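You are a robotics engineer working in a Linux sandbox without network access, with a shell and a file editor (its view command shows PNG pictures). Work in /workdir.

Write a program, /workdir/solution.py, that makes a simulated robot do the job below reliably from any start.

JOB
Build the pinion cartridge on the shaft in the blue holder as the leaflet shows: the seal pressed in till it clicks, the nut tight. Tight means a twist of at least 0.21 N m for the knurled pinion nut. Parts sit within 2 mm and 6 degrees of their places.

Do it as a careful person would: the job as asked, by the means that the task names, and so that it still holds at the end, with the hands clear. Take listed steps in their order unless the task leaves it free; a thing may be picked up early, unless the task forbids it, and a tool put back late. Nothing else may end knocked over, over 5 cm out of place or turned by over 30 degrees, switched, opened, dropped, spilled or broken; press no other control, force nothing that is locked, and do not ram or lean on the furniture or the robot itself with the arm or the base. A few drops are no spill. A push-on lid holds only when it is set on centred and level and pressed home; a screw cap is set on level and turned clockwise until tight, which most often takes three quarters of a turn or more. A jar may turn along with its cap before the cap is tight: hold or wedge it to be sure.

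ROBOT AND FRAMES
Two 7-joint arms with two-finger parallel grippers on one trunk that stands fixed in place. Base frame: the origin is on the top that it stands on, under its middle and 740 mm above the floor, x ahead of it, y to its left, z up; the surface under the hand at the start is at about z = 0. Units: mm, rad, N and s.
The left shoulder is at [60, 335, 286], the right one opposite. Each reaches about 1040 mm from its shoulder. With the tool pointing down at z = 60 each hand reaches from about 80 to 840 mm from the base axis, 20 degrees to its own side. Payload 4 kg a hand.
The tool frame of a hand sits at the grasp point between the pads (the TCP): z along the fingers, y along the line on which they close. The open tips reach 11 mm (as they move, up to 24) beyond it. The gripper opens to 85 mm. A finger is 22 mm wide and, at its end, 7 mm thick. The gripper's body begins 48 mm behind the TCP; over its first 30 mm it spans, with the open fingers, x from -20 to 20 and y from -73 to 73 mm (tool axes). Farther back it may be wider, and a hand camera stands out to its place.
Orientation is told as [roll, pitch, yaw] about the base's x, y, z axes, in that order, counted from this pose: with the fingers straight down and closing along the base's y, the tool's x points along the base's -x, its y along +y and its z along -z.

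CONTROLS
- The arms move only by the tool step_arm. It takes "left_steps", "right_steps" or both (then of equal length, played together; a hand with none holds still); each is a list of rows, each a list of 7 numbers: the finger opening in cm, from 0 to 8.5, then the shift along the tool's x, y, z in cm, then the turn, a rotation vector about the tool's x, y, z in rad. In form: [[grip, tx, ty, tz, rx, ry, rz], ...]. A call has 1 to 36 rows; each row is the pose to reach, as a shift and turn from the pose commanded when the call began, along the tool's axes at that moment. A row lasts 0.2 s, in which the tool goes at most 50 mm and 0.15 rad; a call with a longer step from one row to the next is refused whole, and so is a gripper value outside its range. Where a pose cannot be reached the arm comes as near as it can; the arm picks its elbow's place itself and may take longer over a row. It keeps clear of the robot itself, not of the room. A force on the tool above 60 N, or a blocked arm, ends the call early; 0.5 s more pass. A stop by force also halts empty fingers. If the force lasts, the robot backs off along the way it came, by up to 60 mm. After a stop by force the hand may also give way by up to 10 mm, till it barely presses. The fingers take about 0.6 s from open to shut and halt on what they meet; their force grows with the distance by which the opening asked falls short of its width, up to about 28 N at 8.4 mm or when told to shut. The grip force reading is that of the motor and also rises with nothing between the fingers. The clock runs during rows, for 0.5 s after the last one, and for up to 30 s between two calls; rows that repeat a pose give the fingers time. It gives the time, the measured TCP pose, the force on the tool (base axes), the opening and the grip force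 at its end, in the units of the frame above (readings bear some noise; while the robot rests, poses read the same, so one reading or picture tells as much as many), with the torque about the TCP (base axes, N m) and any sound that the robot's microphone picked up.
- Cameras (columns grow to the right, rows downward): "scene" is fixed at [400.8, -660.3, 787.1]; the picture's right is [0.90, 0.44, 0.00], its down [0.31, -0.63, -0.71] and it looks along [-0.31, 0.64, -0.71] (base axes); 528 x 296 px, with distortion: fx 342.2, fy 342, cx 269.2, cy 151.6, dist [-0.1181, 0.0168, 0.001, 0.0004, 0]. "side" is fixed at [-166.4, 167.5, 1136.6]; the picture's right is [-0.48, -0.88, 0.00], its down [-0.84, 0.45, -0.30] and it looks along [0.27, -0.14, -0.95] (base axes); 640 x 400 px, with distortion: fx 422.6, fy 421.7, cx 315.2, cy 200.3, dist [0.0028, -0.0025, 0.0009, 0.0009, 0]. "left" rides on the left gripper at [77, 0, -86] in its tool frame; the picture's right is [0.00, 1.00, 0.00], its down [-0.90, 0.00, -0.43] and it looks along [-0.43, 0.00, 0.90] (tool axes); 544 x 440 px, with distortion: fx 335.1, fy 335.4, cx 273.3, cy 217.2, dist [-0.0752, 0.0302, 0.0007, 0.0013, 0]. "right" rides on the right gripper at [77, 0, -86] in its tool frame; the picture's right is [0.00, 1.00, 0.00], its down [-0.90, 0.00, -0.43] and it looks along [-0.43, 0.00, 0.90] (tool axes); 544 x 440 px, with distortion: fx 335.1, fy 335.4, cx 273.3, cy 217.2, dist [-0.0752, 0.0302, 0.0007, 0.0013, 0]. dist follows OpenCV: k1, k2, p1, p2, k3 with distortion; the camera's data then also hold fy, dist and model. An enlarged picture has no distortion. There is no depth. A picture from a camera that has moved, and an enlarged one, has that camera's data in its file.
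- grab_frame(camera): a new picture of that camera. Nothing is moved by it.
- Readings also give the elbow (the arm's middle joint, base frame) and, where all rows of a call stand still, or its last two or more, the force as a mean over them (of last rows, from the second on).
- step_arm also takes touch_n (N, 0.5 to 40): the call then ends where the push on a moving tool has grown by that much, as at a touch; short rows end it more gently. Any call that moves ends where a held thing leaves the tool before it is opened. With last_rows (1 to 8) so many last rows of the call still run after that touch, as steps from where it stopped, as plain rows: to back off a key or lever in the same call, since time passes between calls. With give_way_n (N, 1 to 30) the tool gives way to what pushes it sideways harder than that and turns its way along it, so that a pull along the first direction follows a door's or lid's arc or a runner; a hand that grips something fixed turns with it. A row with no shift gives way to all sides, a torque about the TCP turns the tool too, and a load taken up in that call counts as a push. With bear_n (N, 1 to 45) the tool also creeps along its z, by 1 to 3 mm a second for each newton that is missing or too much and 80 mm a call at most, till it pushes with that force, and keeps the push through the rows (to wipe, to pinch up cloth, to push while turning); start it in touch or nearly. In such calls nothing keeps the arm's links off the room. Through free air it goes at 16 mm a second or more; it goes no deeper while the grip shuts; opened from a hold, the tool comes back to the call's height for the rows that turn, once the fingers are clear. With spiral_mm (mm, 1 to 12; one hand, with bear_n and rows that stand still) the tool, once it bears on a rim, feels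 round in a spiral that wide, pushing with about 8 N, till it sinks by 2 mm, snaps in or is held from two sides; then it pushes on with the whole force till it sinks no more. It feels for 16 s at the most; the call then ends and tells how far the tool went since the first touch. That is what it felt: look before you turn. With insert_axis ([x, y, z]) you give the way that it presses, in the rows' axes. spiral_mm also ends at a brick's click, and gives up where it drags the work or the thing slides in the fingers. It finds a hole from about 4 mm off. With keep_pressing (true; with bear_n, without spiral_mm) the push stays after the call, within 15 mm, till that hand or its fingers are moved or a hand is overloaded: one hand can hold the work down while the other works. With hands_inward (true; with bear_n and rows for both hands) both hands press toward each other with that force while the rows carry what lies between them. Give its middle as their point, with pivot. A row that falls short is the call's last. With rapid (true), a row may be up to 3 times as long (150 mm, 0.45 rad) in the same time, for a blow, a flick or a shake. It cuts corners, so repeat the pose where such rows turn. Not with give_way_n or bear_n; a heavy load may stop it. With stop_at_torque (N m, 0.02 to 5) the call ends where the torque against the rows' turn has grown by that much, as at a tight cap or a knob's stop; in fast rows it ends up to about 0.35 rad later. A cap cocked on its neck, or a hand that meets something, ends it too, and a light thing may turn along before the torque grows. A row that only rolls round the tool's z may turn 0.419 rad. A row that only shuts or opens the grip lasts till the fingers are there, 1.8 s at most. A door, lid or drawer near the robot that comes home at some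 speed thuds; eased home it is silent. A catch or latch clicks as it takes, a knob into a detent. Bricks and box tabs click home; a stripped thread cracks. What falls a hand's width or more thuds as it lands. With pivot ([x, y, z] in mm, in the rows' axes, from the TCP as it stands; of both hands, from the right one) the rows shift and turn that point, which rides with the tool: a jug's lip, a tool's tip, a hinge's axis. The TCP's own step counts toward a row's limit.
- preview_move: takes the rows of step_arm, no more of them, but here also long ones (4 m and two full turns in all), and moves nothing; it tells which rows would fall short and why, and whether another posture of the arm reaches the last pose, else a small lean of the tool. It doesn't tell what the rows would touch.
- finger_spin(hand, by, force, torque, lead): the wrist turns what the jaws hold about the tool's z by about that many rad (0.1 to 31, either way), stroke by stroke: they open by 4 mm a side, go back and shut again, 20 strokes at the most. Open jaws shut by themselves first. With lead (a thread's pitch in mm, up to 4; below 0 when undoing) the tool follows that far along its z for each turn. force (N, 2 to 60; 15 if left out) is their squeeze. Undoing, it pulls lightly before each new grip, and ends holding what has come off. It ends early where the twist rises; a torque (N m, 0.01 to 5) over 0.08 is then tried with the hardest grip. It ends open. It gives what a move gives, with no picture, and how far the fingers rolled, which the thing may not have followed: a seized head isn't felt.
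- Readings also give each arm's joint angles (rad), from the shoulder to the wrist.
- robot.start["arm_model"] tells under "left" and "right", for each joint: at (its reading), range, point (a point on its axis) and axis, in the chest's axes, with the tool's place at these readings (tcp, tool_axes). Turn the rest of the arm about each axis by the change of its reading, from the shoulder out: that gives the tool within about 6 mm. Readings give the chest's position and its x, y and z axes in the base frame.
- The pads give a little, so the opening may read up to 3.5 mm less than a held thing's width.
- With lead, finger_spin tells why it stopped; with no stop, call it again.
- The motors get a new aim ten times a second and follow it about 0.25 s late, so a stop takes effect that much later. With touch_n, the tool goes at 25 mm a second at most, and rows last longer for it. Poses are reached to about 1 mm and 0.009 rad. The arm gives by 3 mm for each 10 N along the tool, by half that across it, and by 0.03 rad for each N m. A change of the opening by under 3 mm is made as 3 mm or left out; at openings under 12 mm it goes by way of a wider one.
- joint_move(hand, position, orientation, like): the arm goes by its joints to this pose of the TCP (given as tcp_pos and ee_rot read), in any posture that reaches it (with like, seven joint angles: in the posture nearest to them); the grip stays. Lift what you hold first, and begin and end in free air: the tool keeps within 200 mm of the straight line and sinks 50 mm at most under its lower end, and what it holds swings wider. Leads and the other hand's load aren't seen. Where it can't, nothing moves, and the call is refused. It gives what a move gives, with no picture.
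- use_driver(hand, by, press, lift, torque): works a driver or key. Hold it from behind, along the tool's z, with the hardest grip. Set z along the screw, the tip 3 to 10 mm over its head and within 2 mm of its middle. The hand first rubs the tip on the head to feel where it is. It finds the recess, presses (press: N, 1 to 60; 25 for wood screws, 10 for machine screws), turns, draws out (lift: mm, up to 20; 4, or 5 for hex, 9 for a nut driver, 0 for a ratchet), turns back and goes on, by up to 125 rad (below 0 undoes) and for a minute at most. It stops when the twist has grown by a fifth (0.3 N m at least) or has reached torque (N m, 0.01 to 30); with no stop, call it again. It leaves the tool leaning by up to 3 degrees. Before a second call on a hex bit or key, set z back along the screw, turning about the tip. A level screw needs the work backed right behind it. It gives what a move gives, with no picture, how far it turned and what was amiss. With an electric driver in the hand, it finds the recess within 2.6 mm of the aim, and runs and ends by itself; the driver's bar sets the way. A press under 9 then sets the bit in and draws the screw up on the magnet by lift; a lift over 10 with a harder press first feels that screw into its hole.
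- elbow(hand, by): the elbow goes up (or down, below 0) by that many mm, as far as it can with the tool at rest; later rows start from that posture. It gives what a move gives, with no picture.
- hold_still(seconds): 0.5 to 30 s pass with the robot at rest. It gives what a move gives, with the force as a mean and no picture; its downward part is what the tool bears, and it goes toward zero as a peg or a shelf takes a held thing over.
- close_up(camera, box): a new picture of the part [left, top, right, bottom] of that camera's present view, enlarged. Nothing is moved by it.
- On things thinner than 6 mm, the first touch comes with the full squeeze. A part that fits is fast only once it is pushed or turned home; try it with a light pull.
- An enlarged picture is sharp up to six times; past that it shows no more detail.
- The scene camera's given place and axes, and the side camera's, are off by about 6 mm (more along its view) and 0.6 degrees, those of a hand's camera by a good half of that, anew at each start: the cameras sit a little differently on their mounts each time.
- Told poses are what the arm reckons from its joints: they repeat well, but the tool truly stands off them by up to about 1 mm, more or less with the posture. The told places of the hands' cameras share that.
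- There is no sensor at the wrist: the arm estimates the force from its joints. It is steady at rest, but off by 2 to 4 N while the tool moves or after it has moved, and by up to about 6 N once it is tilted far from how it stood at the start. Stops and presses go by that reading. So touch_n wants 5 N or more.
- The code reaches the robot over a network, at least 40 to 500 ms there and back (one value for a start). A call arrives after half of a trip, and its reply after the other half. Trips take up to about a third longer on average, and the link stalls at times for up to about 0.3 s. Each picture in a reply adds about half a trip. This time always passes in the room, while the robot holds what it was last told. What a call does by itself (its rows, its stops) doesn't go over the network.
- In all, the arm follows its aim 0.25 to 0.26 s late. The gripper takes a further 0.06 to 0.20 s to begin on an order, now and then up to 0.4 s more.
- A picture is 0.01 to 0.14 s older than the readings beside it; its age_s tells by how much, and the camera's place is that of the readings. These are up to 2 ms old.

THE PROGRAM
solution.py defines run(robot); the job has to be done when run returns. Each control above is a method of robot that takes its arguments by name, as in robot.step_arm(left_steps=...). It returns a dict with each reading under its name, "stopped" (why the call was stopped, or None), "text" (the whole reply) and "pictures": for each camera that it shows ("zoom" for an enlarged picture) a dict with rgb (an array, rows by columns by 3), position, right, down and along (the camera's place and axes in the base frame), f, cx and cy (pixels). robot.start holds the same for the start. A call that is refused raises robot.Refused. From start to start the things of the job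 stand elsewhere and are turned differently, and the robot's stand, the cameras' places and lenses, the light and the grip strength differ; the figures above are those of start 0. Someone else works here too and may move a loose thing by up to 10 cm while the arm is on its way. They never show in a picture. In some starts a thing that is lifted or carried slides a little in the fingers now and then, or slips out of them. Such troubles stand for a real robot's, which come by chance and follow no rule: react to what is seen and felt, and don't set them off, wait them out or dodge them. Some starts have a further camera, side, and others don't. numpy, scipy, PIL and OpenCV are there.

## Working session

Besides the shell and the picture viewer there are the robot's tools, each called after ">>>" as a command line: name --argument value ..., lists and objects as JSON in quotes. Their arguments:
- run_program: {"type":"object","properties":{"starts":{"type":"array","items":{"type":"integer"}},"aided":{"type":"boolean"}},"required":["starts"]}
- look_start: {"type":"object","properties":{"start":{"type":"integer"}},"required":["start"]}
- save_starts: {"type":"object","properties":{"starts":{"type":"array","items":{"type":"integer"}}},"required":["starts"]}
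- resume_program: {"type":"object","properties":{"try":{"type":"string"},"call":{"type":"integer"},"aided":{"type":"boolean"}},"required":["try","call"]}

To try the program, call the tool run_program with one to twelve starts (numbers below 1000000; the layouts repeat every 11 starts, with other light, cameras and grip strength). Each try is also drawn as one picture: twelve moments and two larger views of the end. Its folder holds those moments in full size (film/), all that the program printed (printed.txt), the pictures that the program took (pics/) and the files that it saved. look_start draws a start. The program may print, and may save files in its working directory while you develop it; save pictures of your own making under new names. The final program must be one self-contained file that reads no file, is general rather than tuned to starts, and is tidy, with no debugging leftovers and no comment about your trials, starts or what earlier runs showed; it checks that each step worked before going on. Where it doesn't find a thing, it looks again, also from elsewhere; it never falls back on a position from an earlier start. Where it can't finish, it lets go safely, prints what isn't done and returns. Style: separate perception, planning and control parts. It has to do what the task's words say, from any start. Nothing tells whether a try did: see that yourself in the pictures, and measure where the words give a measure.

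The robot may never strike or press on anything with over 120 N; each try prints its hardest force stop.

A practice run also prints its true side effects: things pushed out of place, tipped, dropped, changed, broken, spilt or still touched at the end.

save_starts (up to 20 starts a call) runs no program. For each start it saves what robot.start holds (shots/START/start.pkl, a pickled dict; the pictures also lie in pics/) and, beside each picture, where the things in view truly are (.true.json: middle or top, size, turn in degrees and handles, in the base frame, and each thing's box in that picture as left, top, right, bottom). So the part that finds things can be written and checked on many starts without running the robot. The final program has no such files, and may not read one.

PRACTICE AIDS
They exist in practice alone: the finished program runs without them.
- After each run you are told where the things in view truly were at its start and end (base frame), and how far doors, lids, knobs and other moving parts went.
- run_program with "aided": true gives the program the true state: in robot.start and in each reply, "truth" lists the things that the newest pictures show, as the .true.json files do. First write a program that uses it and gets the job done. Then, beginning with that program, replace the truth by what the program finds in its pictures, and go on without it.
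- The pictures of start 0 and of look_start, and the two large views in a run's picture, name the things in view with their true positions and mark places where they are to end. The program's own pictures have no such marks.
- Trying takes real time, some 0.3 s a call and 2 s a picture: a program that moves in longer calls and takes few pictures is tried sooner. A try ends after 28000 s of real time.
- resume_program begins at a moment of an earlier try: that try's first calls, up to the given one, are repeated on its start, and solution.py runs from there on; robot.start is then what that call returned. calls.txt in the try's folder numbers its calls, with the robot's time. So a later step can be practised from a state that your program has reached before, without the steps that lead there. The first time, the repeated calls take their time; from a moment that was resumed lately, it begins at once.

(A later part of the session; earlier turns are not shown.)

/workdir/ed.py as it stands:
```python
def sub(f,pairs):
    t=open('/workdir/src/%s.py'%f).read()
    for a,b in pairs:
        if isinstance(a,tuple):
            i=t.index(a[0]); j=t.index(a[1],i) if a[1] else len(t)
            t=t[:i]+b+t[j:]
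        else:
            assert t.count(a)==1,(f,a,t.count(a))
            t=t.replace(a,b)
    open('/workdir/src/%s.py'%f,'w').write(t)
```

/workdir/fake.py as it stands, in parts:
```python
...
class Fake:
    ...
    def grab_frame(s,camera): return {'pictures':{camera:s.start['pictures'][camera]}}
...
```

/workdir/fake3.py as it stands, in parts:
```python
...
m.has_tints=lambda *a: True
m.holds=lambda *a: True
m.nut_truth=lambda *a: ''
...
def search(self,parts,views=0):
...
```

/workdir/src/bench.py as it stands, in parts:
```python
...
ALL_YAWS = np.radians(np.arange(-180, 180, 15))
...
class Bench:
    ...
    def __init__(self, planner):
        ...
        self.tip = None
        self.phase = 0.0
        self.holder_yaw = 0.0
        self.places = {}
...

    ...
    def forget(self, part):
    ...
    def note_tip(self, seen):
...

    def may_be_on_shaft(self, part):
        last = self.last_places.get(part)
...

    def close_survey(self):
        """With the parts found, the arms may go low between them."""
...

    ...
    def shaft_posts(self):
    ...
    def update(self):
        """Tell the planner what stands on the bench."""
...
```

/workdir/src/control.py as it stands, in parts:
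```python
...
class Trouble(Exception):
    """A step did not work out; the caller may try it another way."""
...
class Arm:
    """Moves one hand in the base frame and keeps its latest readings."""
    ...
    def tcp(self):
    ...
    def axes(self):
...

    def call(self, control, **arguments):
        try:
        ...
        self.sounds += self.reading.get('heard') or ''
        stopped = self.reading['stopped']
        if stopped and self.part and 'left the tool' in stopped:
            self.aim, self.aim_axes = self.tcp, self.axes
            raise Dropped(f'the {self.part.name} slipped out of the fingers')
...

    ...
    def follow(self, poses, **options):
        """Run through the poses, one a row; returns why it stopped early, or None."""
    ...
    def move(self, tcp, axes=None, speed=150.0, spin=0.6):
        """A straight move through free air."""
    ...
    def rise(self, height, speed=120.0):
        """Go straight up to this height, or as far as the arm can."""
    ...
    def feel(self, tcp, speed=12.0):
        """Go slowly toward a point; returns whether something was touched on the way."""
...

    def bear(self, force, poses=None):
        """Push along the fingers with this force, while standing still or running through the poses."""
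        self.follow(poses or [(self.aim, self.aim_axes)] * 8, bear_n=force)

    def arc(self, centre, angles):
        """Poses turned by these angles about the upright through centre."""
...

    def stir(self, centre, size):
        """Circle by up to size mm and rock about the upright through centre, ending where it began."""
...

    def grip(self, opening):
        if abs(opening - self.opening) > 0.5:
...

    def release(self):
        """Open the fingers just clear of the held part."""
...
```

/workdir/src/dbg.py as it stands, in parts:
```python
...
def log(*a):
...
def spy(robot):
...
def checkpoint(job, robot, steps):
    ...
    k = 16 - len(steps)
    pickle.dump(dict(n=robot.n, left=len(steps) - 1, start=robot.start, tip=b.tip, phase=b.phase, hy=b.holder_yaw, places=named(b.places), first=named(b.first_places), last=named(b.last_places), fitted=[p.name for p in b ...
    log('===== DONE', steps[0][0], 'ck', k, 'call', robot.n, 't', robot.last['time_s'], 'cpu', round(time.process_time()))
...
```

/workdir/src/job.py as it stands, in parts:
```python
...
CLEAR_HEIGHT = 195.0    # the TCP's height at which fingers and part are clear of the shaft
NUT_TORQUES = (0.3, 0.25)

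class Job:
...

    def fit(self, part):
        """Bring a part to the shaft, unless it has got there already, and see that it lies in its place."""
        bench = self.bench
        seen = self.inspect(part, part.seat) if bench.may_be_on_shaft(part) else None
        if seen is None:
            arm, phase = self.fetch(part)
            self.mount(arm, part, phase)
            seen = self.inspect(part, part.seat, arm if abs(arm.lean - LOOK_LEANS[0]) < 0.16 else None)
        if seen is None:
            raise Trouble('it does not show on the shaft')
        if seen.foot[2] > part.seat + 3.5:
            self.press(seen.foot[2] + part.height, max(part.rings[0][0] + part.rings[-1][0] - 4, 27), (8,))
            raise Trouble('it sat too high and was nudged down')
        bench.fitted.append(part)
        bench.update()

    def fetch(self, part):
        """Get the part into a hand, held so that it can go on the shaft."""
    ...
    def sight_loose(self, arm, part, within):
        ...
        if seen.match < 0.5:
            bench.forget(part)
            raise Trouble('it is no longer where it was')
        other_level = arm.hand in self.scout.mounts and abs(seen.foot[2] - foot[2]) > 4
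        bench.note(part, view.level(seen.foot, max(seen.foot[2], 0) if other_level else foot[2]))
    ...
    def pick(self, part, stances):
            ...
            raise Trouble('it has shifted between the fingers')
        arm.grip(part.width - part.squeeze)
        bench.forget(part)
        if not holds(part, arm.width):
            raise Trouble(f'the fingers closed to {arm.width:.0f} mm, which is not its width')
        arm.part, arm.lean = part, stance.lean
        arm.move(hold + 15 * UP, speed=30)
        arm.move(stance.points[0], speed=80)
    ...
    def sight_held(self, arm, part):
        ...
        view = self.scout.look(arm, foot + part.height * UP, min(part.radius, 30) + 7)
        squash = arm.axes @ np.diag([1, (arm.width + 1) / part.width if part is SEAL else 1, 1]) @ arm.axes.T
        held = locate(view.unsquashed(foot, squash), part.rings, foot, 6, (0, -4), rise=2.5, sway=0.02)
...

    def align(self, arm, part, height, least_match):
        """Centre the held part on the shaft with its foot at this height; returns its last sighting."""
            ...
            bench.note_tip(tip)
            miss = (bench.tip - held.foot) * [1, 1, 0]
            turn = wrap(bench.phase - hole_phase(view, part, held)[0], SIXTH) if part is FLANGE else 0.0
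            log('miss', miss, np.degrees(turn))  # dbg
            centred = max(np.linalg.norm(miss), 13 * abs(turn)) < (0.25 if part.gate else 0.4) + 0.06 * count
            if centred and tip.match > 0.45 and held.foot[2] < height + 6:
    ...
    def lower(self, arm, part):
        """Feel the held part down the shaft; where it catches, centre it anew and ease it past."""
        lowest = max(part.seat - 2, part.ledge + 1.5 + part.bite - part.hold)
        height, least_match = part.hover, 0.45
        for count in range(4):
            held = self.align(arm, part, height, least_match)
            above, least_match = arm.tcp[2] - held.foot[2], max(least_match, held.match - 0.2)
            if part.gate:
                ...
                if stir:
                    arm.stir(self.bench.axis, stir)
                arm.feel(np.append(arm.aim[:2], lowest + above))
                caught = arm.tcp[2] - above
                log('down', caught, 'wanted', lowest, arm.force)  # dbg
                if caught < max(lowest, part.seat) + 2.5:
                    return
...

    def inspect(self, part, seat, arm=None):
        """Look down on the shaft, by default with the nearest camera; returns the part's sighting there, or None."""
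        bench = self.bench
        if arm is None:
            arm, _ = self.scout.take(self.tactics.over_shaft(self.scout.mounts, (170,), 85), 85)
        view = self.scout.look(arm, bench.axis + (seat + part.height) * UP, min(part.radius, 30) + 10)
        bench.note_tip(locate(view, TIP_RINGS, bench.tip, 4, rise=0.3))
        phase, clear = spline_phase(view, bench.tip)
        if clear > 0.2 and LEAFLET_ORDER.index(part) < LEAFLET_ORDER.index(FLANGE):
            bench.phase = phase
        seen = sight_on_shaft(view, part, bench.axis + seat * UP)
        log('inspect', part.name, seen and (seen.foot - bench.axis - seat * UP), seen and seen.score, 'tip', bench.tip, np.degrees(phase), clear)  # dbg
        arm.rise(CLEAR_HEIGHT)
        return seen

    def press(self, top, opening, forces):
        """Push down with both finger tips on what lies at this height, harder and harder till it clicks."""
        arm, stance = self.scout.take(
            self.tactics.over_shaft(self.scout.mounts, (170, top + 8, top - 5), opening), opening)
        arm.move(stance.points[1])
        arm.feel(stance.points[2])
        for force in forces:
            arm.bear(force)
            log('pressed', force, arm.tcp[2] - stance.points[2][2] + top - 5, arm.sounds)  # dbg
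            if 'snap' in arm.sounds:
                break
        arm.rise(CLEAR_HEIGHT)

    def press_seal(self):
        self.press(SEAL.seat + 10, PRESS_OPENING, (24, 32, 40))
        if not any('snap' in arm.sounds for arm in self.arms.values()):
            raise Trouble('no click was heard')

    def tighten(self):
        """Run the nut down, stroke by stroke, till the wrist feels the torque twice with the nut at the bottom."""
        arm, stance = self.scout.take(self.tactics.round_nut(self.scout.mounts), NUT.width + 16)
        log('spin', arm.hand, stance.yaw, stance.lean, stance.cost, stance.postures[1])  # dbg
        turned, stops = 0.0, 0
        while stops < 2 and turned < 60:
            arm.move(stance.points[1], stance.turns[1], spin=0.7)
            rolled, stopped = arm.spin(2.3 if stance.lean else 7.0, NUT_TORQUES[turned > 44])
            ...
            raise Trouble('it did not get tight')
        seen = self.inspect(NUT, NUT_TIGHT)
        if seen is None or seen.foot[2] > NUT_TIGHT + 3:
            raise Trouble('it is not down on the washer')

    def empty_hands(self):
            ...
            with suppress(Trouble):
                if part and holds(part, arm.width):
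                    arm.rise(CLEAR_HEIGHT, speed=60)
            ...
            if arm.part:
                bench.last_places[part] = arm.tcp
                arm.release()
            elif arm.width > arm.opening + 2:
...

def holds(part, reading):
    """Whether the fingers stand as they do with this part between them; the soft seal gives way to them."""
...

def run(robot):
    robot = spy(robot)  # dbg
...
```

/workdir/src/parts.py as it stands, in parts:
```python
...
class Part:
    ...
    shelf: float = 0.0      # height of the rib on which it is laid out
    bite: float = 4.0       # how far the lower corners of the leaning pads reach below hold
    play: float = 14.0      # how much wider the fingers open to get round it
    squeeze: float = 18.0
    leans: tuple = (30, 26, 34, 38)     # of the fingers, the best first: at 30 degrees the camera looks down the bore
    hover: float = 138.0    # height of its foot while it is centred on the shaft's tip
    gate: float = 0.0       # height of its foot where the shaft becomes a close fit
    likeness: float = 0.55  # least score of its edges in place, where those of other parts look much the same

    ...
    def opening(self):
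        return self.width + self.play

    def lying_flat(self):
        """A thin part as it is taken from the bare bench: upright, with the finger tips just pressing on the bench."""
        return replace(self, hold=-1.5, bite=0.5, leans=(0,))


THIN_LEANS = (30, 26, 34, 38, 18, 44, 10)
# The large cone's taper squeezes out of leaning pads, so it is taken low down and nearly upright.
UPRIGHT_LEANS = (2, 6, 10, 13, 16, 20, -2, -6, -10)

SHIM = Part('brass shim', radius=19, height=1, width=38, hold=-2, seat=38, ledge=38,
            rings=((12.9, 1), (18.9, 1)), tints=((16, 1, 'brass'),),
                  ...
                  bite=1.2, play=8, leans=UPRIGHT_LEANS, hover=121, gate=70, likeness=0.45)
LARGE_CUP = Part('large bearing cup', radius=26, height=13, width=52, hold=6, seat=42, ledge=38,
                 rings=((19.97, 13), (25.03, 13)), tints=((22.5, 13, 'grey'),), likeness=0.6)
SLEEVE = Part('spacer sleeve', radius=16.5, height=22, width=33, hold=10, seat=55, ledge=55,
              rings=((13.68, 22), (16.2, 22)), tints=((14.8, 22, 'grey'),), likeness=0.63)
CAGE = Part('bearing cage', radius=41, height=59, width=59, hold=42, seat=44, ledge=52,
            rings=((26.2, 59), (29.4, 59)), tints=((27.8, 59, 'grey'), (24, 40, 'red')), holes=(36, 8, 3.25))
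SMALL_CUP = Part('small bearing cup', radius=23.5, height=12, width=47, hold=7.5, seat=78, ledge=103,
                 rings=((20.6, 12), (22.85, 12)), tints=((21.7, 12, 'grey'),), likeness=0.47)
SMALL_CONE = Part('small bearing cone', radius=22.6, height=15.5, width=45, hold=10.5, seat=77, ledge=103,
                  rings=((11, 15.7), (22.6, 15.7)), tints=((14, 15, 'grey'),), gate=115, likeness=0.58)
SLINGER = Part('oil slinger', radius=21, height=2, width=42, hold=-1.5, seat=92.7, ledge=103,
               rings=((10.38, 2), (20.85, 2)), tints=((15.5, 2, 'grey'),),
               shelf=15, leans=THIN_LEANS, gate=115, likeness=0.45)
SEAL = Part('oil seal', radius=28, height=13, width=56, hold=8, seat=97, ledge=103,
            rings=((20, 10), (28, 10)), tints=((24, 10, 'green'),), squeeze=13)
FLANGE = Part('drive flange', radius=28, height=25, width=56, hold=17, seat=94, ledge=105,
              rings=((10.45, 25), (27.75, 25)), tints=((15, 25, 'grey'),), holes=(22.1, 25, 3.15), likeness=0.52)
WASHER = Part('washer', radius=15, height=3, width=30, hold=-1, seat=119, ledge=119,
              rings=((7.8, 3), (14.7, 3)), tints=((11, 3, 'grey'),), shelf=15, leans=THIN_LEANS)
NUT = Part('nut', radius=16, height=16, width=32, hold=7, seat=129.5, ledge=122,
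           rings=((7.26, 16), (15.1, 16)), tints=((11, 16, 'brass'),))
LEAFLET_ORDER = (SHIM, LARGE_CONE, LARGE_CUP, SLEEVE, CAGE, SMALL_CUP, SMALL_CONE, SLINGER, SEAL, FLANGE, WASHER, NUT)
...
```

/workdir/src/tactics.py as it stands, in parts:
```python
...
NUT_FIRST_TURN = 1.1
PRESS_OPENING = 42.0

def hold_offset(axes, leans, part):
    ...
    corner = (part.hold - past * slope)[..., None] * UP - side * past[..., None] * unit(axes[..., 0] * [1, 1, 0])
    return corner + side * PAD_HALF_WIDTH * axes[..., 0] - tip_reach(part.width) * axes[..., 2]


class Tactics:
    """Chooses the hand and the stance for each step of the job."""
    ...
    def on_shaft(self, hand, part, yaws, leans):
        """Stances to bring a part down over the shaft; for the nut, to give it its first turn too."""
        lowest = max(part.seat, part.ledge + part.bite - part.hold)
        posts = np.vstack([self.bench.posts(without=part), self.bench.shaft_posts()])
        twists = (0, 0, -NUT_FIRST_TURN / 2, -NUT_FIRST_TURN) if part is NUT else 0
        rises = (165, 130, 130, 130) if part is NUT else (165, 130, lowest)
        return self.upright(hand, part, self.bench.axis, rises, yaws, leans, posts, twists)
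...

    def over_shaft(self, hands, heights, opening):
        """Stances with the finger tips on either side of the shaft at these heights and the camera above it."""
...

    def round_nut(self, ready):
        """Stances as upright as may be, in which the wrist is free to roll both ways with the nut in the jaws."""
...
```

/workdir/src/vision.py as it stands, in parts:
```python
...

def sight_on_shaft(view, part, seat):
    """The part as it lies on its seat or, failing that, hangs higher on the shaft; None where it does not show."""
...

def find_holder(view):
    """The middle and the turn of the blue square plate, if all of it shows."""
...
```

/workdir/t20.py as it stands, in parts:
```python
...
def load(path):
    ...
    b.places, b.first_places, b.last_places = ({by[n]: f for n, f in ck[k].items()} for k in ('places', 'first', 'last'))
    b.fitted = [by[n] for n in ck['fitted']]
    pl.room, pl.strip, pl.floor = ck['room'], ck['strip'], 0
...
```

View /workdir/m.png

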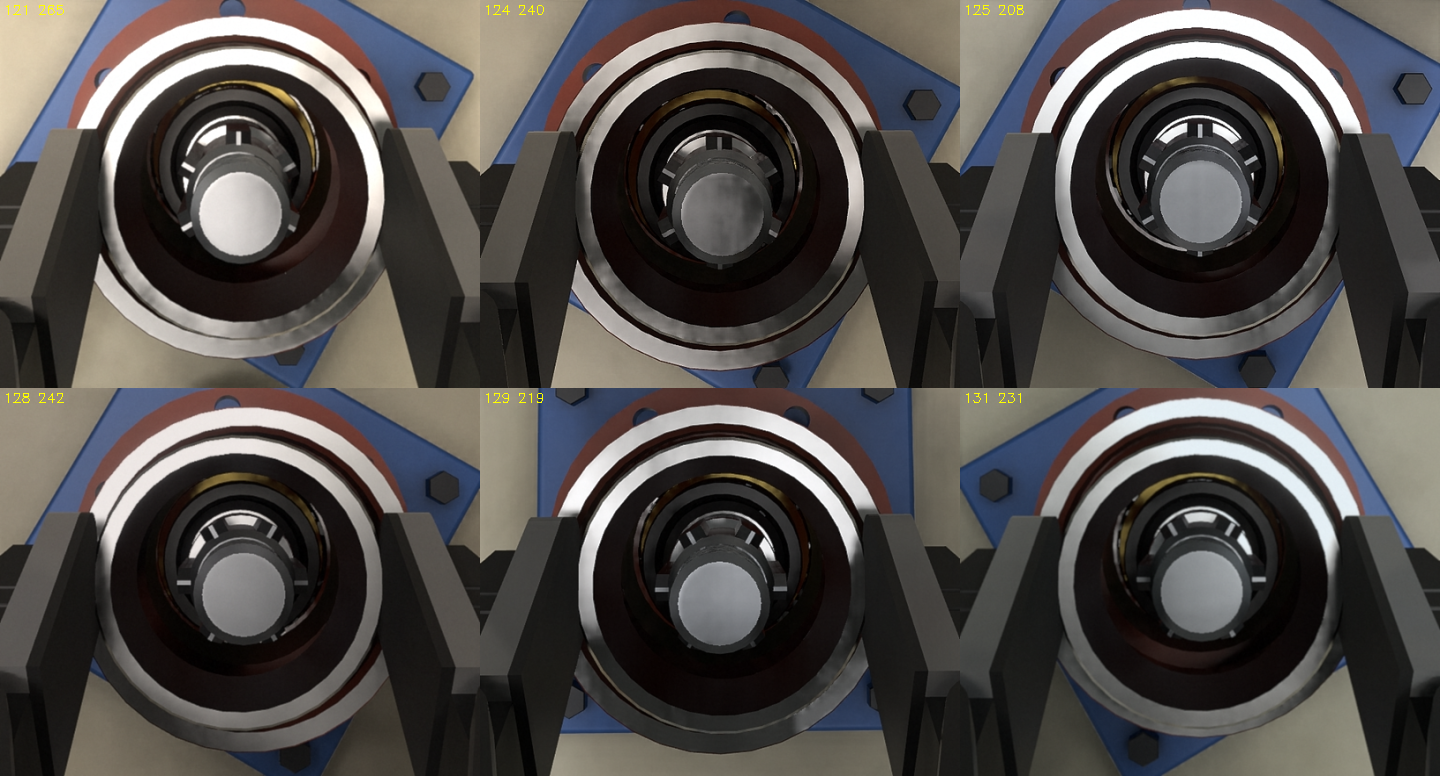

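```bash
cd /workdir && cp -r src old/src_035 && python3 - <<'E'
from ed import sub
sub('parts',[
("    bite: float = 4.0       # how far","    bite: float = 1.5       # how far"),
("    squeeze: float = 18.0\n","    squeeze: float = 18.0   # how much narrower than its width the fingers are told to close\n    soft: bool = False      # whether it gives way to them\n"),
("    likeness: float = 0.55 ","    leeway: float = 0.25    # how far off centre it may be there\n    likeness: float = 0.55 "),
("""        return self.width + self.play
""","""        return self.width + self.play

    @property
    def gripped(self):
        \"\"\"The opening of the fingers that hold it.\"\"\"
        return self.width - self.soft * (self.squeeze - 1)

    @property
    def lowest(self):
        \"\"\"The height down to which its foot can be taken in the fingers.\"\"\"
        return max(self.seat - 2, self.ledge + 1.5 + self.bite - self.hold)
"""),
("width=38, hold=-2,","width=38, hold=-5.5,"),
("width=52, hold=6,","width=52, hold=3.5,"),
("tints=((22.5, 13, 'grey'),), likeness=0.6)","tints=((22.5, 13, 'grey'),), leeway=0.4, likeness=0.6)"),
("width=33, hold=10,","width=33, hold=7.5,"),
("tints=((14.8, 22, 'grey'),), likeness=0.63)","tints=((14.8, 22, 'grey'),), leeway=0.4, likeness=0.63)"),
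("width=59, hold=42,","width=59, hold=39.5,"),
("(24, 40, 'red')), holes=(36, 8, 3.25))","(24, 40, 'red')), holes=(36, 8, 3.25),\n            leeway=0.4)"),
("width=47, hold=7.5,","width=47, hold=5,"),
("rings=((20.6, 12), (22.85, 12)), tints=((21.7, 12, 'grey'),), likeness=0.47)","rings=((20.45, 12), (23.05, 12)), tints=((21.7, 12, 'grey'),), hover=102.5, leeway=0.2, likeness=0.72)"),
("width=45, hold=10.5,","width=45, hold=8,"),
("(22.6, 15.7)), tints","(22.75, 15.7)), tints"),
("width=42, hold=-1.5,","width=42, hold=-5,"),
("width=56, hold=8, seat=97","width=56, hold=3.5, seat=97"),
("squeeze=13)","squeeze=13, soft=True, leeway=0.4)"),
("width=56, hold=17,","width=56, hold=15.5,"),
("holes=(22.1, 25, 3.15), likeness=0.52)","holes=(22.1, 25, 3.15),\n              bite=2.5, leeway=0.4, likeness=0.52)"),
("width=30, hold=-1,","width=30, hold=-4.5,"),
("shelf=15, leans=THIN_LEANS)\nNUT","shelf=15, leans=THIN_LEANS, leeway=0.4)\nNUT"),
("width=32, hold=7,","width=32, hold=6.5,"),
("tints=((11, 16, 'brass'),))","tints=((11, 16, 'brass'),), bite=3.5, leeway=0.4)"),
])
sub('bench',[
("        self.phase = 0.0\n","        self.phase = 0.0            # of the shaft's splines\n        self.mouth = np.zeros(3)    # from the shaft's tip to the middle of the cage, which has some play\n"),
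(("    def may_be_on_shaft","    def close_survey"),'''    def note_mouth(self, seen):
        if seen.match > 0.55:
            self.mouth = (seen.foot - self.tip) * [1, 1, 0]

    def centre_for(self, part):
        """The point on which a part is centred: the small cup goes into the cage, the others go onto the shaft."""
        return self.tip + self.mouth * (part is SMALL_CUP)

    def left_near_shaft(self, part, within=45):
        last = self.last_places.get(part)
        return part not in self.places and last is not None and np.hypot(*(last - self.tip)[:2]) < within

    def is_threaded(self, part):
        """Whether the part left the fingers with the shaft already through its bore."""
        return self.left_near_shaft(part, 5) and self.last_places[part][2] < SHAFT_TOP - 2

'''),
])
sub('tactics',[
("tip_reach(part.width) * axes[..., 2]\n\n\nclass","tip_reach(part.gripped) * axes[..., 2]\n\n\nclass"),
("        lowest = max(part.seat, part.ledge + part.bite - part.hold)\n",""),
("else (165, 130, lowest)","else (165, 130, part.lowest)"),
("PRESS_OPENING = 42.0","NUDGE_TURN = 0.6\nPRESS_OPENING = 42.0"),
(("    def over_shaft","    def round_nut"),'''    def over_shaft(self, hands, heights, opening, twists=0):
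        """Stances with the finger tips on either side of the shaft at these heights and the camera above it."""
        heights, twists = np.broadcast_arrays(heights, twists)

        def waypoints(axes, leans):
            turns = rot(twists[:, None] * UP) @ axes
            corners = self.bench.axis + heights[:, None] * UP - 2.5 * unit(turns[..., 0] * [1, 1, 0])
            return corners + PAD_HALF_WIDTH * turns[..., 0] - tip_reach(opening) * turns[..., 2], turns
        posts = np.vstack([self.bench.posts(), self.bench.shaft_posts()])
        return [stance for hand in hands for stance in self.planner.stances(
            hand, ALL_YAWS, LOOK_LEANS, waypoints, hand_balls(max(opening, PRESS_OPENING)), posts,
            lambda leans: 12 * np.abs(leans - LOOK_LEANS[0]))]

'''),
])
sub('vision',[
(("def sight_on_shaft","def find_holder"),'''def lies_on(view, part, seat):
    """Whether the part shows level and centred with its foot at this point."""
    fit = locate(view, part.rings, seat, 1.5, rise=2.5, sway=0.01)
    log('on shaft', fit.score, fit.foot - seat)  # dbg
    return (fit.score > part.likeness and np.hypot(*(fit.foot - seat)[:2]) < 2.2 and abs(fit.foot[2] - seat[2]) < 3.4
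            and has_tints(view, part, fit))


'''),
])
sub('control',[
("""        stopped = self.reading['stopped']
        if stopped and self.part and 'left the tool' in stopped:
""","""        stopped = self.reading['stopped']
        if self.part and ('left the tool' in (stopped or '') or not self.holds(self.part)):
"""),
("    def call(self, control","""    def holds(self, part):
        \"\"\"Whether something keeps the fingers from closing; a soft part lets them close, but not without force.\"\"\"
        if part.soft:
            return self.reading[self.hand + '_grip_force'] > 0.9
        return self.width > part.width - part.squeeze + 4

    def call(self, control"""),
(("    def bear(","    def arc("),'''    def bear(self, force, poses=None):
        """Push straight down with this force, while standing still or running through the poses."""
        self.follow(poses or [(self.aim, self.aim_axes)] * 8, bear_n=force, insert_axis=(-UP @ self.aim_axes).tolist())

'''),
(("    def stir(","    def grip("),'''    def stirring(self, centre, size, turn=0.0):
        """Poses that circle by up to size mm and rock about the upright through centre, and turn on by turn rad."""
        shares = np.linspace(0, 1, 17)[1:]
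        angles = 2 * np.pi * shares
        shifts = size * np.sin(angles / 2)[:, None] * np.stack([np.cos(2 * angles), np.sin(2 * angles), 0 * angles], 1)
        poses = self.arc(centre, 0.13 * size * np.sin(angles) + turn * shares)
        return [(tcp + shift, axes) for (tcp, axes), shift in zip(poses, shifts)]

'''),
])
sub('job',[
(("    def fit(","    def fetch("),'''    def fit(self, part):
        """Bring a part to the shaft, unless it has got there already, and see that it lies in its place."""
        bench, camera = self.bench, None
        if not bench.left_near_shaft(part):
            arm, phase = self.fetch(part)
            self.mount(arm, part, phase)
            camera = arm if abs(arm.lean - LOOK_LEANS[0]) < 0.16 else None
        if not self.inspect(part, part.seat, camera):
            if not bench.is_threaded(part):
                self.scout.search([part])
            if part in bench.places:
                raise Trouble('it has fallen beside the shaft')
            self.nudge(part)
        bench.fitted.append(part)
        bench.update()

'''),
("        if not holds(part, arm.width):\n","        if not arm.holds(part) or not -4 < arm.width - part.gripped < 2:\n"),
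("squash = arm.axes @ np.diag([1, (arm.width + 1) / part.width if part is SEAL else 1, 1])","squash = arm.axes @ np.diag([1, (arm.width + 1) / part.width if part.soft else 1, 1])"),
("miss = (bench.tip - held.foot) * [1, 1, 0]","miss = (bench.centre_for(part) - held.foot) * [1, 1, 0]"),
("< (0.25 if part.gate else 0.4) + 0.06 * count","< part.leeway + 0.06 * count"),
("""        lowest = max(part.seat - 2, part.ledge + 1.5 + part.bite - part.hold)
        height, least_match""","        height, least_match"),
("""            above, least_match = arm.tcp[2]""","""            if held.foot[2] < part.lowest + 3.5:
                return
            above, least_match = arm.tcp[2]"""),
("arm.stir(self.bench.axis, stir)","arm.follow(arm.stirring(self.bench.axis, stir))"),
("arm.feel(np.append(arm.aim[:2], lowest + above))","arm.feel(np.append(arm.aim[:2], part.lowest + above))"),
("'wanted', lowest,","'wanted', part.lowest,"),
("if caught < max(lowest, part.seat) + 2.5:","if caught < max(part.lowest, part.seat) + 2.5:"),
(("    def inspect(","    def tighten("),'''    def inspect(self, part, seat, arm=None):
        """Look down on the shaft, by default with the nearest camera; returns whether the part lies at this height."""
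        bench = self.bench
        if arm is None:
            arm, _ = self.scout.take(self.tactics.over_shaft(self.scout.mounts, (170,), 85), 85)
        view = self.scout.look(arm, bench.axis + (seat + part.height) * UP, min(part.radius, 30) + 10)
        arm.rise(CLEAR_HEIGHT)
        bench.note_tip(locate(view, TIP_RINGS, bench.tip, 4, rise=0.3))
        phase, clear = spline_phase(view, bench.tip)
        if clear > 0.2 and LEAFLET_ORDER.index(part) < LEAFLET_ORDER.index(FLANGE):
            bench.phase = phase
        if part is CAGE:
            bench.note_mouth(locate(view, CAGE.rings, bench.axis + seat * UP, 3, rise=0.5))
        log('inspect', part.name, 'tip', bench.tip, np.degrees(phase), clear, bench.mouth)  # dbg
        return lies_on(view, part, bench.axis + seat * UP)

    def nudge(self, part):
        """Ease down a part that hangs on the shaft, with a light, stirring push of both finger tips."""
        bench, top = self.bench, part.seat + part.rings[0][1]
        opening = max(part.rings[0][0] + part.rings[-1][0] - 4, 27)
        if top < CAGE.seat + CAGE.height and CAGE in bench.fitted:
            opening = min(opening, 29)
        arm, stance = self.scout.take(self.tactics.over_shaft(
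            self.scout.mounts, (170, top - 5, top - 5), opening, (0, 0, -NUDGE_TURN)), opening)
        arm.move(np.append(arm.aim[:2], arm.aim[2] - 170 + min(SHAFT_TOP + part.height + 4, 170)))
        if not arm.feel(stance.points[1], speed=22):
            bench.last_places[part] = bench.tip
            raise Trouble('it is not on the shaft')
        log('nudge touch', arm.tcp[2] - stance.points[1][2] - 5)  # dbg
        arm.bear(NUDGE_FORCE + 3 * self.planner.whim, arm.stirring(bench.axis, 0.8, -NUDGE_TURN))
        proud = arm.tcp[2] - stance.points[1][2] - 5
        log('nudged', proud, arm.force)  # dbg
        arm.move(np.append(arm.aim[:2], stance.points[0][2]))
        if not (self.inspect(part, part.seat, arm) or abs(proud) < 1.5 and bench.is_threaded(part)):
            raise Trouble('it does not lie in its place')

    def press_seal(self):
        """Push on the seal's rim with both finger tips, harder and harder till it clicks."""
        top = SEAL.seat + SEAL.rings[0][1]
        arm, stance = self.scout.take(
            self.tactics.over_shaft(self.scout.mounts, (170, top + 8, top - 5), PRESS_OPENING), PRESS_OPENING)
        arm.move(stance.points[1])
        arm.feel(stance.points[2])
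        for force in SEAL_FORCES:
            if not self.clicked():
                arm.bear(force)
                log('pressed', force, arm.tcp[2] - stance.points[2][2] + top - 5, arm.sounds)  # dbg
        arm.rise(CLEAR_HEIGHT)
        if not self.clicked():
            raise Trouble('no click was heard')

    def clicked(self):
        return any('snap' in arm.sounds for arm in self.arms.values())

'''),
("""        seen = self.inspect(NUT, NUT_TIGHT)
        if seen is None or seen.foot[2] > NUT_TIGHT + 3:
""","""        if not self.inspect(NUT, NUT_TIGHT):
"""),
("if part and holds(part, arm.width):","if part and arm.holds(part):"),
("bench.last_places[part] = arm.tcp\n","bench.last_places[part] = arm.tcp - hold_offset(arm.axes, arm.lean, part)\n"),
(("def holds(part, reading)","def run("),""),
("NUT_TORQUES = ","NUDGE_FORCE = 8.0\nSEAL_FORCES = (24, 32, 40)\nNUT_TORQUES = "),
])
sub('dbg',[("tip=b.tip,","tip=b.tip, mouth=b.mouth,"),("    b.fitted = [","    b.mouth = ck.get('mouth', b.mouth)\n    b.fitted = [")])
t=open('fake3.py').read().replace("m.holds=lambda *a: True","m.Arm.holds=lambda *a: True")
open('fake3.py','w').write(t)
E
grep -n "grip\|width" fake.py | head; python3 build.py dbg && (for L in 0 1 2 3 4 5; do python3 fake3.py $L 2>&1 | tail -3; done & for L in 6 7 8 9 10; do python3 fake3.py $L 2>&1 | tail -3; done; wait)
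```

```text
22:                    s.put(h,p0+R0@row[1:4]*10,R0@rot(row[4:]),s.r[h+'_joint angles']); s.r[h+'_gripper_width']=row[0]*10
Trying to fit the brass shim: the fingers closed to 20 mm, which is not its width.
Not done: fit the brass shim, fit the large bearing cone, fit the large bearing cup, fit the spacer sleeve, fit the bearing cage, fit the small bearing cup, fit the small bearing cone, fit the oil slinger, fit the oil seal, press the seal in, fit the drive flange, fit the washer, fit the nut, tighten the nut.
L 0 routes 9 failed 0 cpu 0 joint moves 16 rad 4 top 187
Trying to fit the brass shim: the fingers closed to 20 mm, which is not its width.
Not done: fit the brass shim, fit the large bearing cone, fit the large bearing cup, fit the spacer sleeve, fit the bearing cage, fit the small bearing cup, fit the small bearing cone, fit the oil slinger, fit the oil seal, press the seal in, fit the drive flange, fit the washer, fit the nut, tighten the nut.
L 6 routes 9 failed 0 cpu 0 joint moves 9 rad 4 top 187
Trying to fit the brass shim: the fingers closed to 20 mm, which is not its width.
Not done: fit the brass shim, fit the large bearing cone, fit the large bearing cup, fit the spacer sleeve, fit the bearing cage, fit the small bearing cup, fit the small bearing cone, fit the oil slinger, fit the oil seal, press the seal in, fit the drive flange, fit the washer, fit the nut, tighten the nut.
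L 1 routes 10 failed 0 cpu 0 joint moves 11 rad 5 top 659
Trying to fit the brass shim: the fingers closed to 20 mm, which is not its width.
Not done: fit the brass shim, fit the large bearing cone, fit the large bearing cup, fit the spacer sleeve, fit the bearing cage, fit the small bearing cup, fit the small bearing cone, fit the oil slinger, fit the oil seal, press the seal in, fit the drive flange, fit the washer, fit the nut, tighten the nut.
L 7 routes 10 failed 0 cpu 1 joint moves 19 rad 7 top 659
Trying to fit the brass shim: the fingers closed to 20 mm, which is not its width.
Not done: fit the brass shim, fit the large bearing cone, fit the large bearing cup, fit the spacer sleeve, fit the bearing cage, fit the small bearing cup, fit the small bearing cone, fit the oil slinger, fit the oil seal, press the seal in, fit the drive flange, fit the washer, fit the nut, tighten the nut.
L 2 routes 9 failed 0 cpu 0 joint moves 9 rad 3 top 187
Trying to fit the brass shim: the fingers closed to 20 mm, which is not its width.
Not done: fit the brass shim, fit the large bearing cone, fit the large bearing cup, fit the spacer sleeve, fit the bearing cage, fit the small bearing cup, fit the small bearing cone, fit the oil slinger, fit the oil seal, press the seal in, fit the drive flange, fit the washer, fit the nut, tighten the nut.
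L 8 routes 13 failed 0 cpu 0 joint moves 15 rad 10 top 321
FAKE: unreachable left [ 319. -194.  265.] [11.16090244] [[ 0.94  1.25  0.01 -0.05 -0.42  2.32  2.27]]
Not done: fit the brass shim, fit the large bearing cone, fit the large bearing cup, fit the spacer sleeve, fit the bearing cage, fit the small bearing cup, fit the small bearing cone, fit the oil slinger, fit the oil seal, press the seal in, fit the drive flange, fit the washer, fit the nut, tighten the nut.
L 3 routes 10 failed 0 cpu 0 joint moves 11 rad 6 top 659
FAKE: unreachable left [ 270. -233.  265.] [74.60176314] [[ 1.08  1.08  0.39  0.19 -0.59  2.13  2.51]]
Not done: fit the brass shim, fit the large bearing cone, fit the large bearing cup, fit the spacer sleeve, fit the bearing cage, fit the small bearing cup, fit the small bearing cone, fit the oil slinger, fit the oil seal, press the seal in, fit the drive flange, fit the washer, fit the nut, tighten the nut.
L 9 routes 9 failed 0 cpu 0 joint moves 9 rad 4 top 187
Trying to fit the brass shim: the fingers closed to 20 mm, which is not its width.
Not done: fit the brass shim, fit the large bearing cone, fit the large bearing cup, fit the spacer sleeve, fit the bearing cage, fit the small bearing cup, fit the small bearing cone, fit the oil slinger, fit the oil seal, press the seal in, fit the drive flange, fit the washer, fit the nut, tighten the nut.
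L 4 routes 9 failed 0 cpu 0 joint moves 9 rad 4 top 181
Trying to fit the brass shim: the fingers closed to 20 mm, which is not its width.
Not done: fit the brass shim, fit the large bearing cone, fit the large bearing cup, fit the spacer sleeve, fit the bearing cage, fit the small bearing cup, fit the small bearing cone, fit the oil slinger, fit the oil seal, press the seal in, fit the drive flange, fit the washer, fit the nut, tighten the nut.
L 10 routes 10 failed 0 cpu 0 joint moves 10 rad 9 top 659
Trying to fit the brass shim: the fingers closed to 20 mm, which is not its width.
Not done: fit the brass shim, fit the large bearing cone, fit the large bearing cup, fit the spacer sleeve, fit the bearing cage, fit the small bearing cup, fit the small bearing cone, fit the oil slinger, fit the oil seal, press the seal in, fit the drive flange, fit the washer, fit the nut, tighten the nut.
L 5 routes 12 failed 0 cpu 0 joint moves 15 rad 8 top 659
```

```bash
cd /workdir && python3 - <<'E'
from ed import sub
sub('control',[("    def release(self):",'''    def grasp(self, part, lean):
        """Close the fingers on a part, and check that they have it."""
        self.grip(part.width - part.squeeze)
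        if not (self.holds(part) and (part.soft or -4 < self.width - part.width < 1.5)):
            raise Trouble(f'the fingers closed to {self.width:.0f} mm, which is not its width')
        self.part, self.lean = part, lean

    def release(self):''')])
sub('job',[(("        arm.grip(part.width - part.squeeze)","        arm.move(hold + 15"),"        bench.forget(part)\n        arm.grasp(part, stance.lean)\n")])
t=open('fake3.py').read().replace("m.Arm.holds=lambda *a: True","m.Arm.holds=lambda *a: True\ndef grasp(s,p,l): s.grip(p.gripped); s.part,s.lean=p,l\nm.Arm.grasp=grasp")
open('fake3.py','w').write(t)
E
python3 build.py dbg && (for L in 0 1 2 3 4 5; do python3 fake3.py $L 2>&1 | tail -3; done & for L in 6 7 8 9 10; do python3 fake3.py $L 2>&1 | tail -3; done; wait) | cut -c1-200
```

```text
The cartridge is built.
L 6 routes 31 failed 0 cpu 1 joint moves 50 rad 32 top 321
The cartridge is built.
L 0 routes 34 failed 0 cpu 3 joint moves 64 rad 41 top 659
Trying to fit the bearing cage: no arm can get there.
The cartridge is built.
L 1 routes 43 failed 0 cpu 2 joint moves 70 rad 54 top 659
The cartridge is built.
L 7 routes 38 failed 0 cpu 2 joint moves 65 rad 44 top 659
The cartridge is built.
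L 2 routes 33 failed 0 cpu 2 joint moves 61 rad 35 top 659
The cartridge is built.
L 8 routes 32 failed 0 cpu 1 joint moves 51 rad 24 top 659
The cartridge is built.
L 3 routes 35 failed 0 cpu 1 joint moves 56 rad 32 top 464
The cartridge is built.
L 9 routes 32 failed 0 cpu 1 joint moves 51 rad 28 top 367
The cartridge is built.
L 4 routes 36 failed 0 cpu 2 joint moves 64 rad 43 top 659
The cartridge is built.
L 10 routes 36 failed 0 cpu 1 joint moves 59 rad 42 top 464
The cartridge is built.
L 5 routes 34 failed 0 cpu 1 joint moves 53 rad 26 top 659
```

```bash
cd /workdir && python3 lg.py 35_128 'DONE fit the bearing cage' '' c 2>/dev/null | sed -n '28,62p' | cut -c1-200; ls -la runs/035_start128/*.pk; sed -n '240,252p' runs/035_start128/calls.txt | cut -c1-150
```

```text
    truth 226 [[154.0,67.0,6.0],63.0,0,[0.0,12.0]]
loose [153.5,66.72,0.85] 0.879 [0.899,0.860]
   227 right  t 347.1 [153.4,74.5,43.7] [0.005,0.525,1.576] F [0.1,-0.5,-0.8] w 61.2 0.1
   228 right {'touch_n': 6.0} t 348.5 [153.5,74.8,27.6] [0.005,0.524,1.576] F [1.6,0.2,-0.5] w 61.2 0.1
    truth 230 [[154.0,67.0,6.0],63.0,0,[0.0,12.0]]
loose [153.57,67.06,0.88] 0.88 [0.920,0.850]
   231 right  t 351.2 [153.5,75.0,28.0] [0.005,0.524,1.576] F [1.5,0.2,-0.5] w 46.9 28.6
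   232 right  t 353.2 [153.3,74.8,42.1] [0.003,0.524,1.576] F [2.7,1.1,-1.4] w 46.9 29.1
   233 right  t 355.2 [151.1,72.3,76.6] [0.003,0.524,1.576] F [-0.3,-1.2,-2.2] w 46.9 28.8
   234 joint_move right  t 356.4 [150.9,72.7,126.8] [0.003,0.524,1.576] F [-0.2,-0.6,-1.7] w 46.9 28.9
   235 joint_move right  t 358.5 [166.5,-13.1,242.4] [0.0,0.525,2.095] F [0.4,0.1,-1.4] w 46.9 28.9
   236 joint_move right  t 359.7 [166.2,-12.8,192.3] [0.0,0.527,2.095] F [-0.6,0.2,-2.2] w 46.9 28.5
mount 2.094 0.018 [1.5,0.51,0.0,1.73,0.29,1.36,-2.68]
   237 right  t 361.4 [166.2,-13.0,168.7] [0.0,0.527,2.095] F [-0.9,-0.2,-0.2] w 46.9 28.9
    truth 239 [[170.0,-20.0,147.0],93.0,0,[141.0,153.0]]
held [0.03,0.32,0.45] [-0.01,-0.0] 0.961 tip [170.14,-19.87,132.03] 0.992
miss [-0.19,-0.08,-0.0] 0.0
   240 right {'touch_n': 6.0} t 366.9 [166.5,-13.1,128.2] [0.0,0.527,2.095] F [-0.7,-0.8,-1.1] w 46.9 28.8
down 100.981 wanted 101.0 [-0.7,-0.8,-1.1]
    truth 242 [[170.0,-20.0,107.0],93.0,0,[100.0,113.0]]
held [0.07,0.27,0.46] [-0.12,-0.11] 0.909 tip [170.28,-20.32,132.03] 0.992
   243 right  t 369.5 [166.5,-13.0,128.4] [0.0,0.525,2.095] F [-0.7,-0.8,-0.5] w 61.6 0.0
   244 right  t 370.3 [166.4,-13.2,150.6] [0.0,0.524,2.094] F [0.5,1.1,-1.5] w 61.6 0.1
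    truth 246 [[169.0,-20.0,89.0],90.0,19,[73.0,105.0]]
on shaft [(np.float32(0.44),[-1.6,-0.4,0.2])]
on shaft [(np.float32(0.69),[-0.5,-0.2,6.7]),(np.float32(0.69),[-1.3,0.2,13.7]),(np.float32(0.54),[-0.6,-1.0,18.6]),(np.float32(0.81),[0.3,-1.2,22.4]),(np.float32(0.6),[-0.7,-1.1,30.1])]
inspect small bearing cup [-0.5,-0.18,6.73] 0.694 tip [170.26,-20.16,132.0] 29.75 0.544
   247 right  t 372.8 [165.7,-13.5,195.2] [0.0,0.524,2.094] F [0.1,0.4,-3.6] w 61.6 0.0
   248 right  t 374.4 [165.8,-13.5,194.7] [0.0,0.525,2.094] F [-0.1,-0.1,-3.6] w 39.5 0.0
   249 joint_move right  t 375.3 [169.7,-18.6,194.6] [0.0,0.525,2.094] F [-0.3,-0.8,-1.9] w 39.5 0.1
   250 right  t 376.5 [169.6,-18.4,130.0] [0.0,0.529,2.095] F [-0.6,0.0,0.4] w 39.5 0.1
   251 right {'touch_n': 6.0} t 378.0 [169.7,-18.4,127.5] [-0.009,0.527,2.09] F [-1.1,0.0,1.9] w 39.5 0.1 stopped in row 5 (right hand): touch
   252 right {'bear_n': 8} t 380.2 [170.3,-19.0,126.3] [-0.011,0.522,2.089] F [0.0,1.2,8.4] w 39.9 0.9
pressed 8 101.262
   253 right  t 381.4 [170.6,-20.7,191.8] [0.002,0.524,2.094] F [0.4,-0.2,-1.7] w 39.5 0.1
-rw-r--r-- 1 agent agent 2681592 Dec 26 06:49 runs/035_start128/ck_1.pk
-rw-r--r-- 1 agent agent 2681731 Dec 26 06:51 runs/035_start128/ck_2.pk
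-rw-r--r-- 1 agent agent 2681776 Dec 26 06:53 runs/035_start128/ck_3.pk
-rw-r--r-- 1 agent agent 2681820 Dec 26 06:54 runs/035_start128/ck_4.pk
-rw-r--r-- 1 agent agent 2681864 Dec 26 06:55 runs/035_start128/ck_5.pk
-rw-r--r-- 1 agent agent 2681908 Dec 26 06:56 runs/035_start128/ck_6.pk
-rw-r--r-- 1 agent agent 2682040 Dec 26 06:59 runs/035_start128/ck_7.pk
240 366.9 s step_arm
241 368.0 s hold_still
242 368.1 s close_up
243 369.5 s step_arm
244 370.3 s step_arm
245 371.4 s hold_still
246 371.5 s close_up
247 372.8 s step_arm
248 374.4 s step_arm
249 375.3 s joint_move
250 376.5 s step_arm
251 378.0 s step_arm
252 380.2 s step_arm
```

```bash
cd /workdir && cat > src/exp11.py <<'E'
def truth_of(job, part):
    r = job.scout.robot
    r.grab_frame(camera=min(job.arms.values(), key=lambda a: np.linalg.norm(a.tcp - job.bench.tip)).hand)
    return [r.truth[NAMES[part]][k] for k in ('centre', 'tilt', 'foot_top_z')]


def run(robot):
    robot = spy(robot)
    job = Job(robot)
    resume(job, robot, list(job.steps()))
    b = job.bench
    b.forget(SMALL_CUP)
    b.last_places[SMALL_CUP] = b.axis
    for whim in (0, 1.5, 3, 4.5):
        job.planner.whim = whim
        try:
            job.nudge(SMALL_CUP)
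            log('OK')
            break
        except Trouble as t:
            log('TROUBLE', t)
        log('TRUTH', truth_of(job, SMALL_CUP), truth_of(job, CAGE))
E
python3 build.py dbg /workdir/runs/035_start128/ck_6.pk exp11; cat /tmp/fake1_0/log.txt | grep -v '^  ' | sed -n '/DONE fit the spacer/,/DONE fit the bearing cage/p' | cut -c1-200
```

```text
===== DONE fit the spacer sleeve ck 5 call 146 t 0.0 cpu 13
pick left 0.698 0.524 0.201 [1.02, 0.89, -0.0, 1.21, -0.61, 1.05, 1.73]
loose [251.0, -283.0, 0.0] 1.0 [1.0, 1.0]
loose [251.0, -283.0, 0.0] 1.0 [1.0, 1.0]
TROUBLE fit the bearing cage no arm can get there
pick left 0.524 0.524 0.421 [1.02, 0.95, -0.0, 1.07, -0.57, 1.2, 1.83]
loose [251.0, -283.0, 0.0] 1.0 [1.0, 1.0]
loose [251.0, -283.0, 0.0] 1.0 [1.0, 1.0]
mount 1.571 0.545 [1.37, 0.83, -0.0, 0.99, -0.14, 0.81, 0.27]
held [0.0, 0.0, 0.0] [0.0, 0.0] 1.0 tip [180.0, -430.0, 132.0] 1.0
miss [-0.0, -0.02, -0.0] 0.0
down 41.972 wanted 42 [0.0, 0.0, 0.0]
held [0.0, 0.0, 0.0] [0.0, 0.0] 1.0 tip [180.0, -430.0, 132.0] 1.0
inspect bearing cage tip [180.0, -430.0, 132.0] 0.0 1 [0.0, 0.0, -0.0]
on shaft 1.0 [0.0, 0.0, 0.0]
===== DONE fit the bearing cage ck 6 call 187 t 0.0 cpu 16
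```

>>> resume_program --try "035_start128" --call 247 --aided true

```text
start 128: the program ran to its end; ended at 433 s after 39 calls; force stops 0; side effects: none; picture: runs/036_start128/film.png
truly, at the start (base frame, mm): brass depth shim middle [341.0, -322.0, 16.0], turned 87.0 degrees; large bearing cone middle [269.0, -73.0, 8.0], turned 72.0 degrees; large bearing cup middle [169.0, -187.0, 7.0], turned 71.0 degrees; black spacer sleeve middle [198.0, -349.0, 11.0], turned 126.0 degrees; red bearing cage middle [56.0, -189.0, 30.0], turned 70.0 degrees; small bearing cup middle [154.0, 67.0, 6.0], turned 63.0 degrees; small bearing cone middle [75.0, 228.0, 8.0], turned 95.0 degrees; black oil slinger middle [345.0, -260.0, 16.0], turned 87.0 degrees; splined drive flange middle [40.0, 129.0, 13.0], turned 77.0 degrees; pinion washer middle [349.0, -202.0, 17.0], turned 87.0 degrees; green oil seal middle [273.0, 104.0, 6.0], turned 109.0 degrees; knurled pinion nut middle [198.0, 291.0, 8.0], turned 92.0 degrees; shim board middle [345.0, -260.0, 8.0], turned 87.0 degrees
truly, at the end (base frame, mm): brass depth shim middle [170.0, -20.0, 39.0], turned 75.0 degrees; large bearing cone middle [170.0, -20.0, 47.0], turned -11.0 degrees; large bearing cup middle [171.0, -20.0, 49.0], turned -15.0 degrees; black spacer sleeve middle [170.0, -20.0, 66.0], turned 33.0 degrees; red bearing cage middle [171.0, -20.0, 74.0], turned -8.0 degrees; small bearing cup middle [171.0, -20.0, 84.0], turned 15.0 degrees; small bearing cone middle [75.0, 228.0, 8.0], turned 95.0 degrees; black oil slinger middle [345.0, -260.0, 16.0], turned 87.0 degrees; splined drive flange middle [40.0, 129.0, 13.0], turned 77.0 degrees; pinion washer middle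 [349.0, -202.0, 17.0], turned 87.0 degrees; green oil seal middle [273.0, 104.0, 6.0], turned 109.0 degrees; knurled pinion nut middle [198.0, 291.0, 8.0], turned 92.0 degrees; pinion shaft middle [170.0, -20.0, 70.0], turned 90.0 degrees; shim board middle [345.0, -260.0, 8.0], turned 87.0 degrees; pinion leaflet middle [-174.0, -31.0, 133.0], turned 92.0 degrees
```

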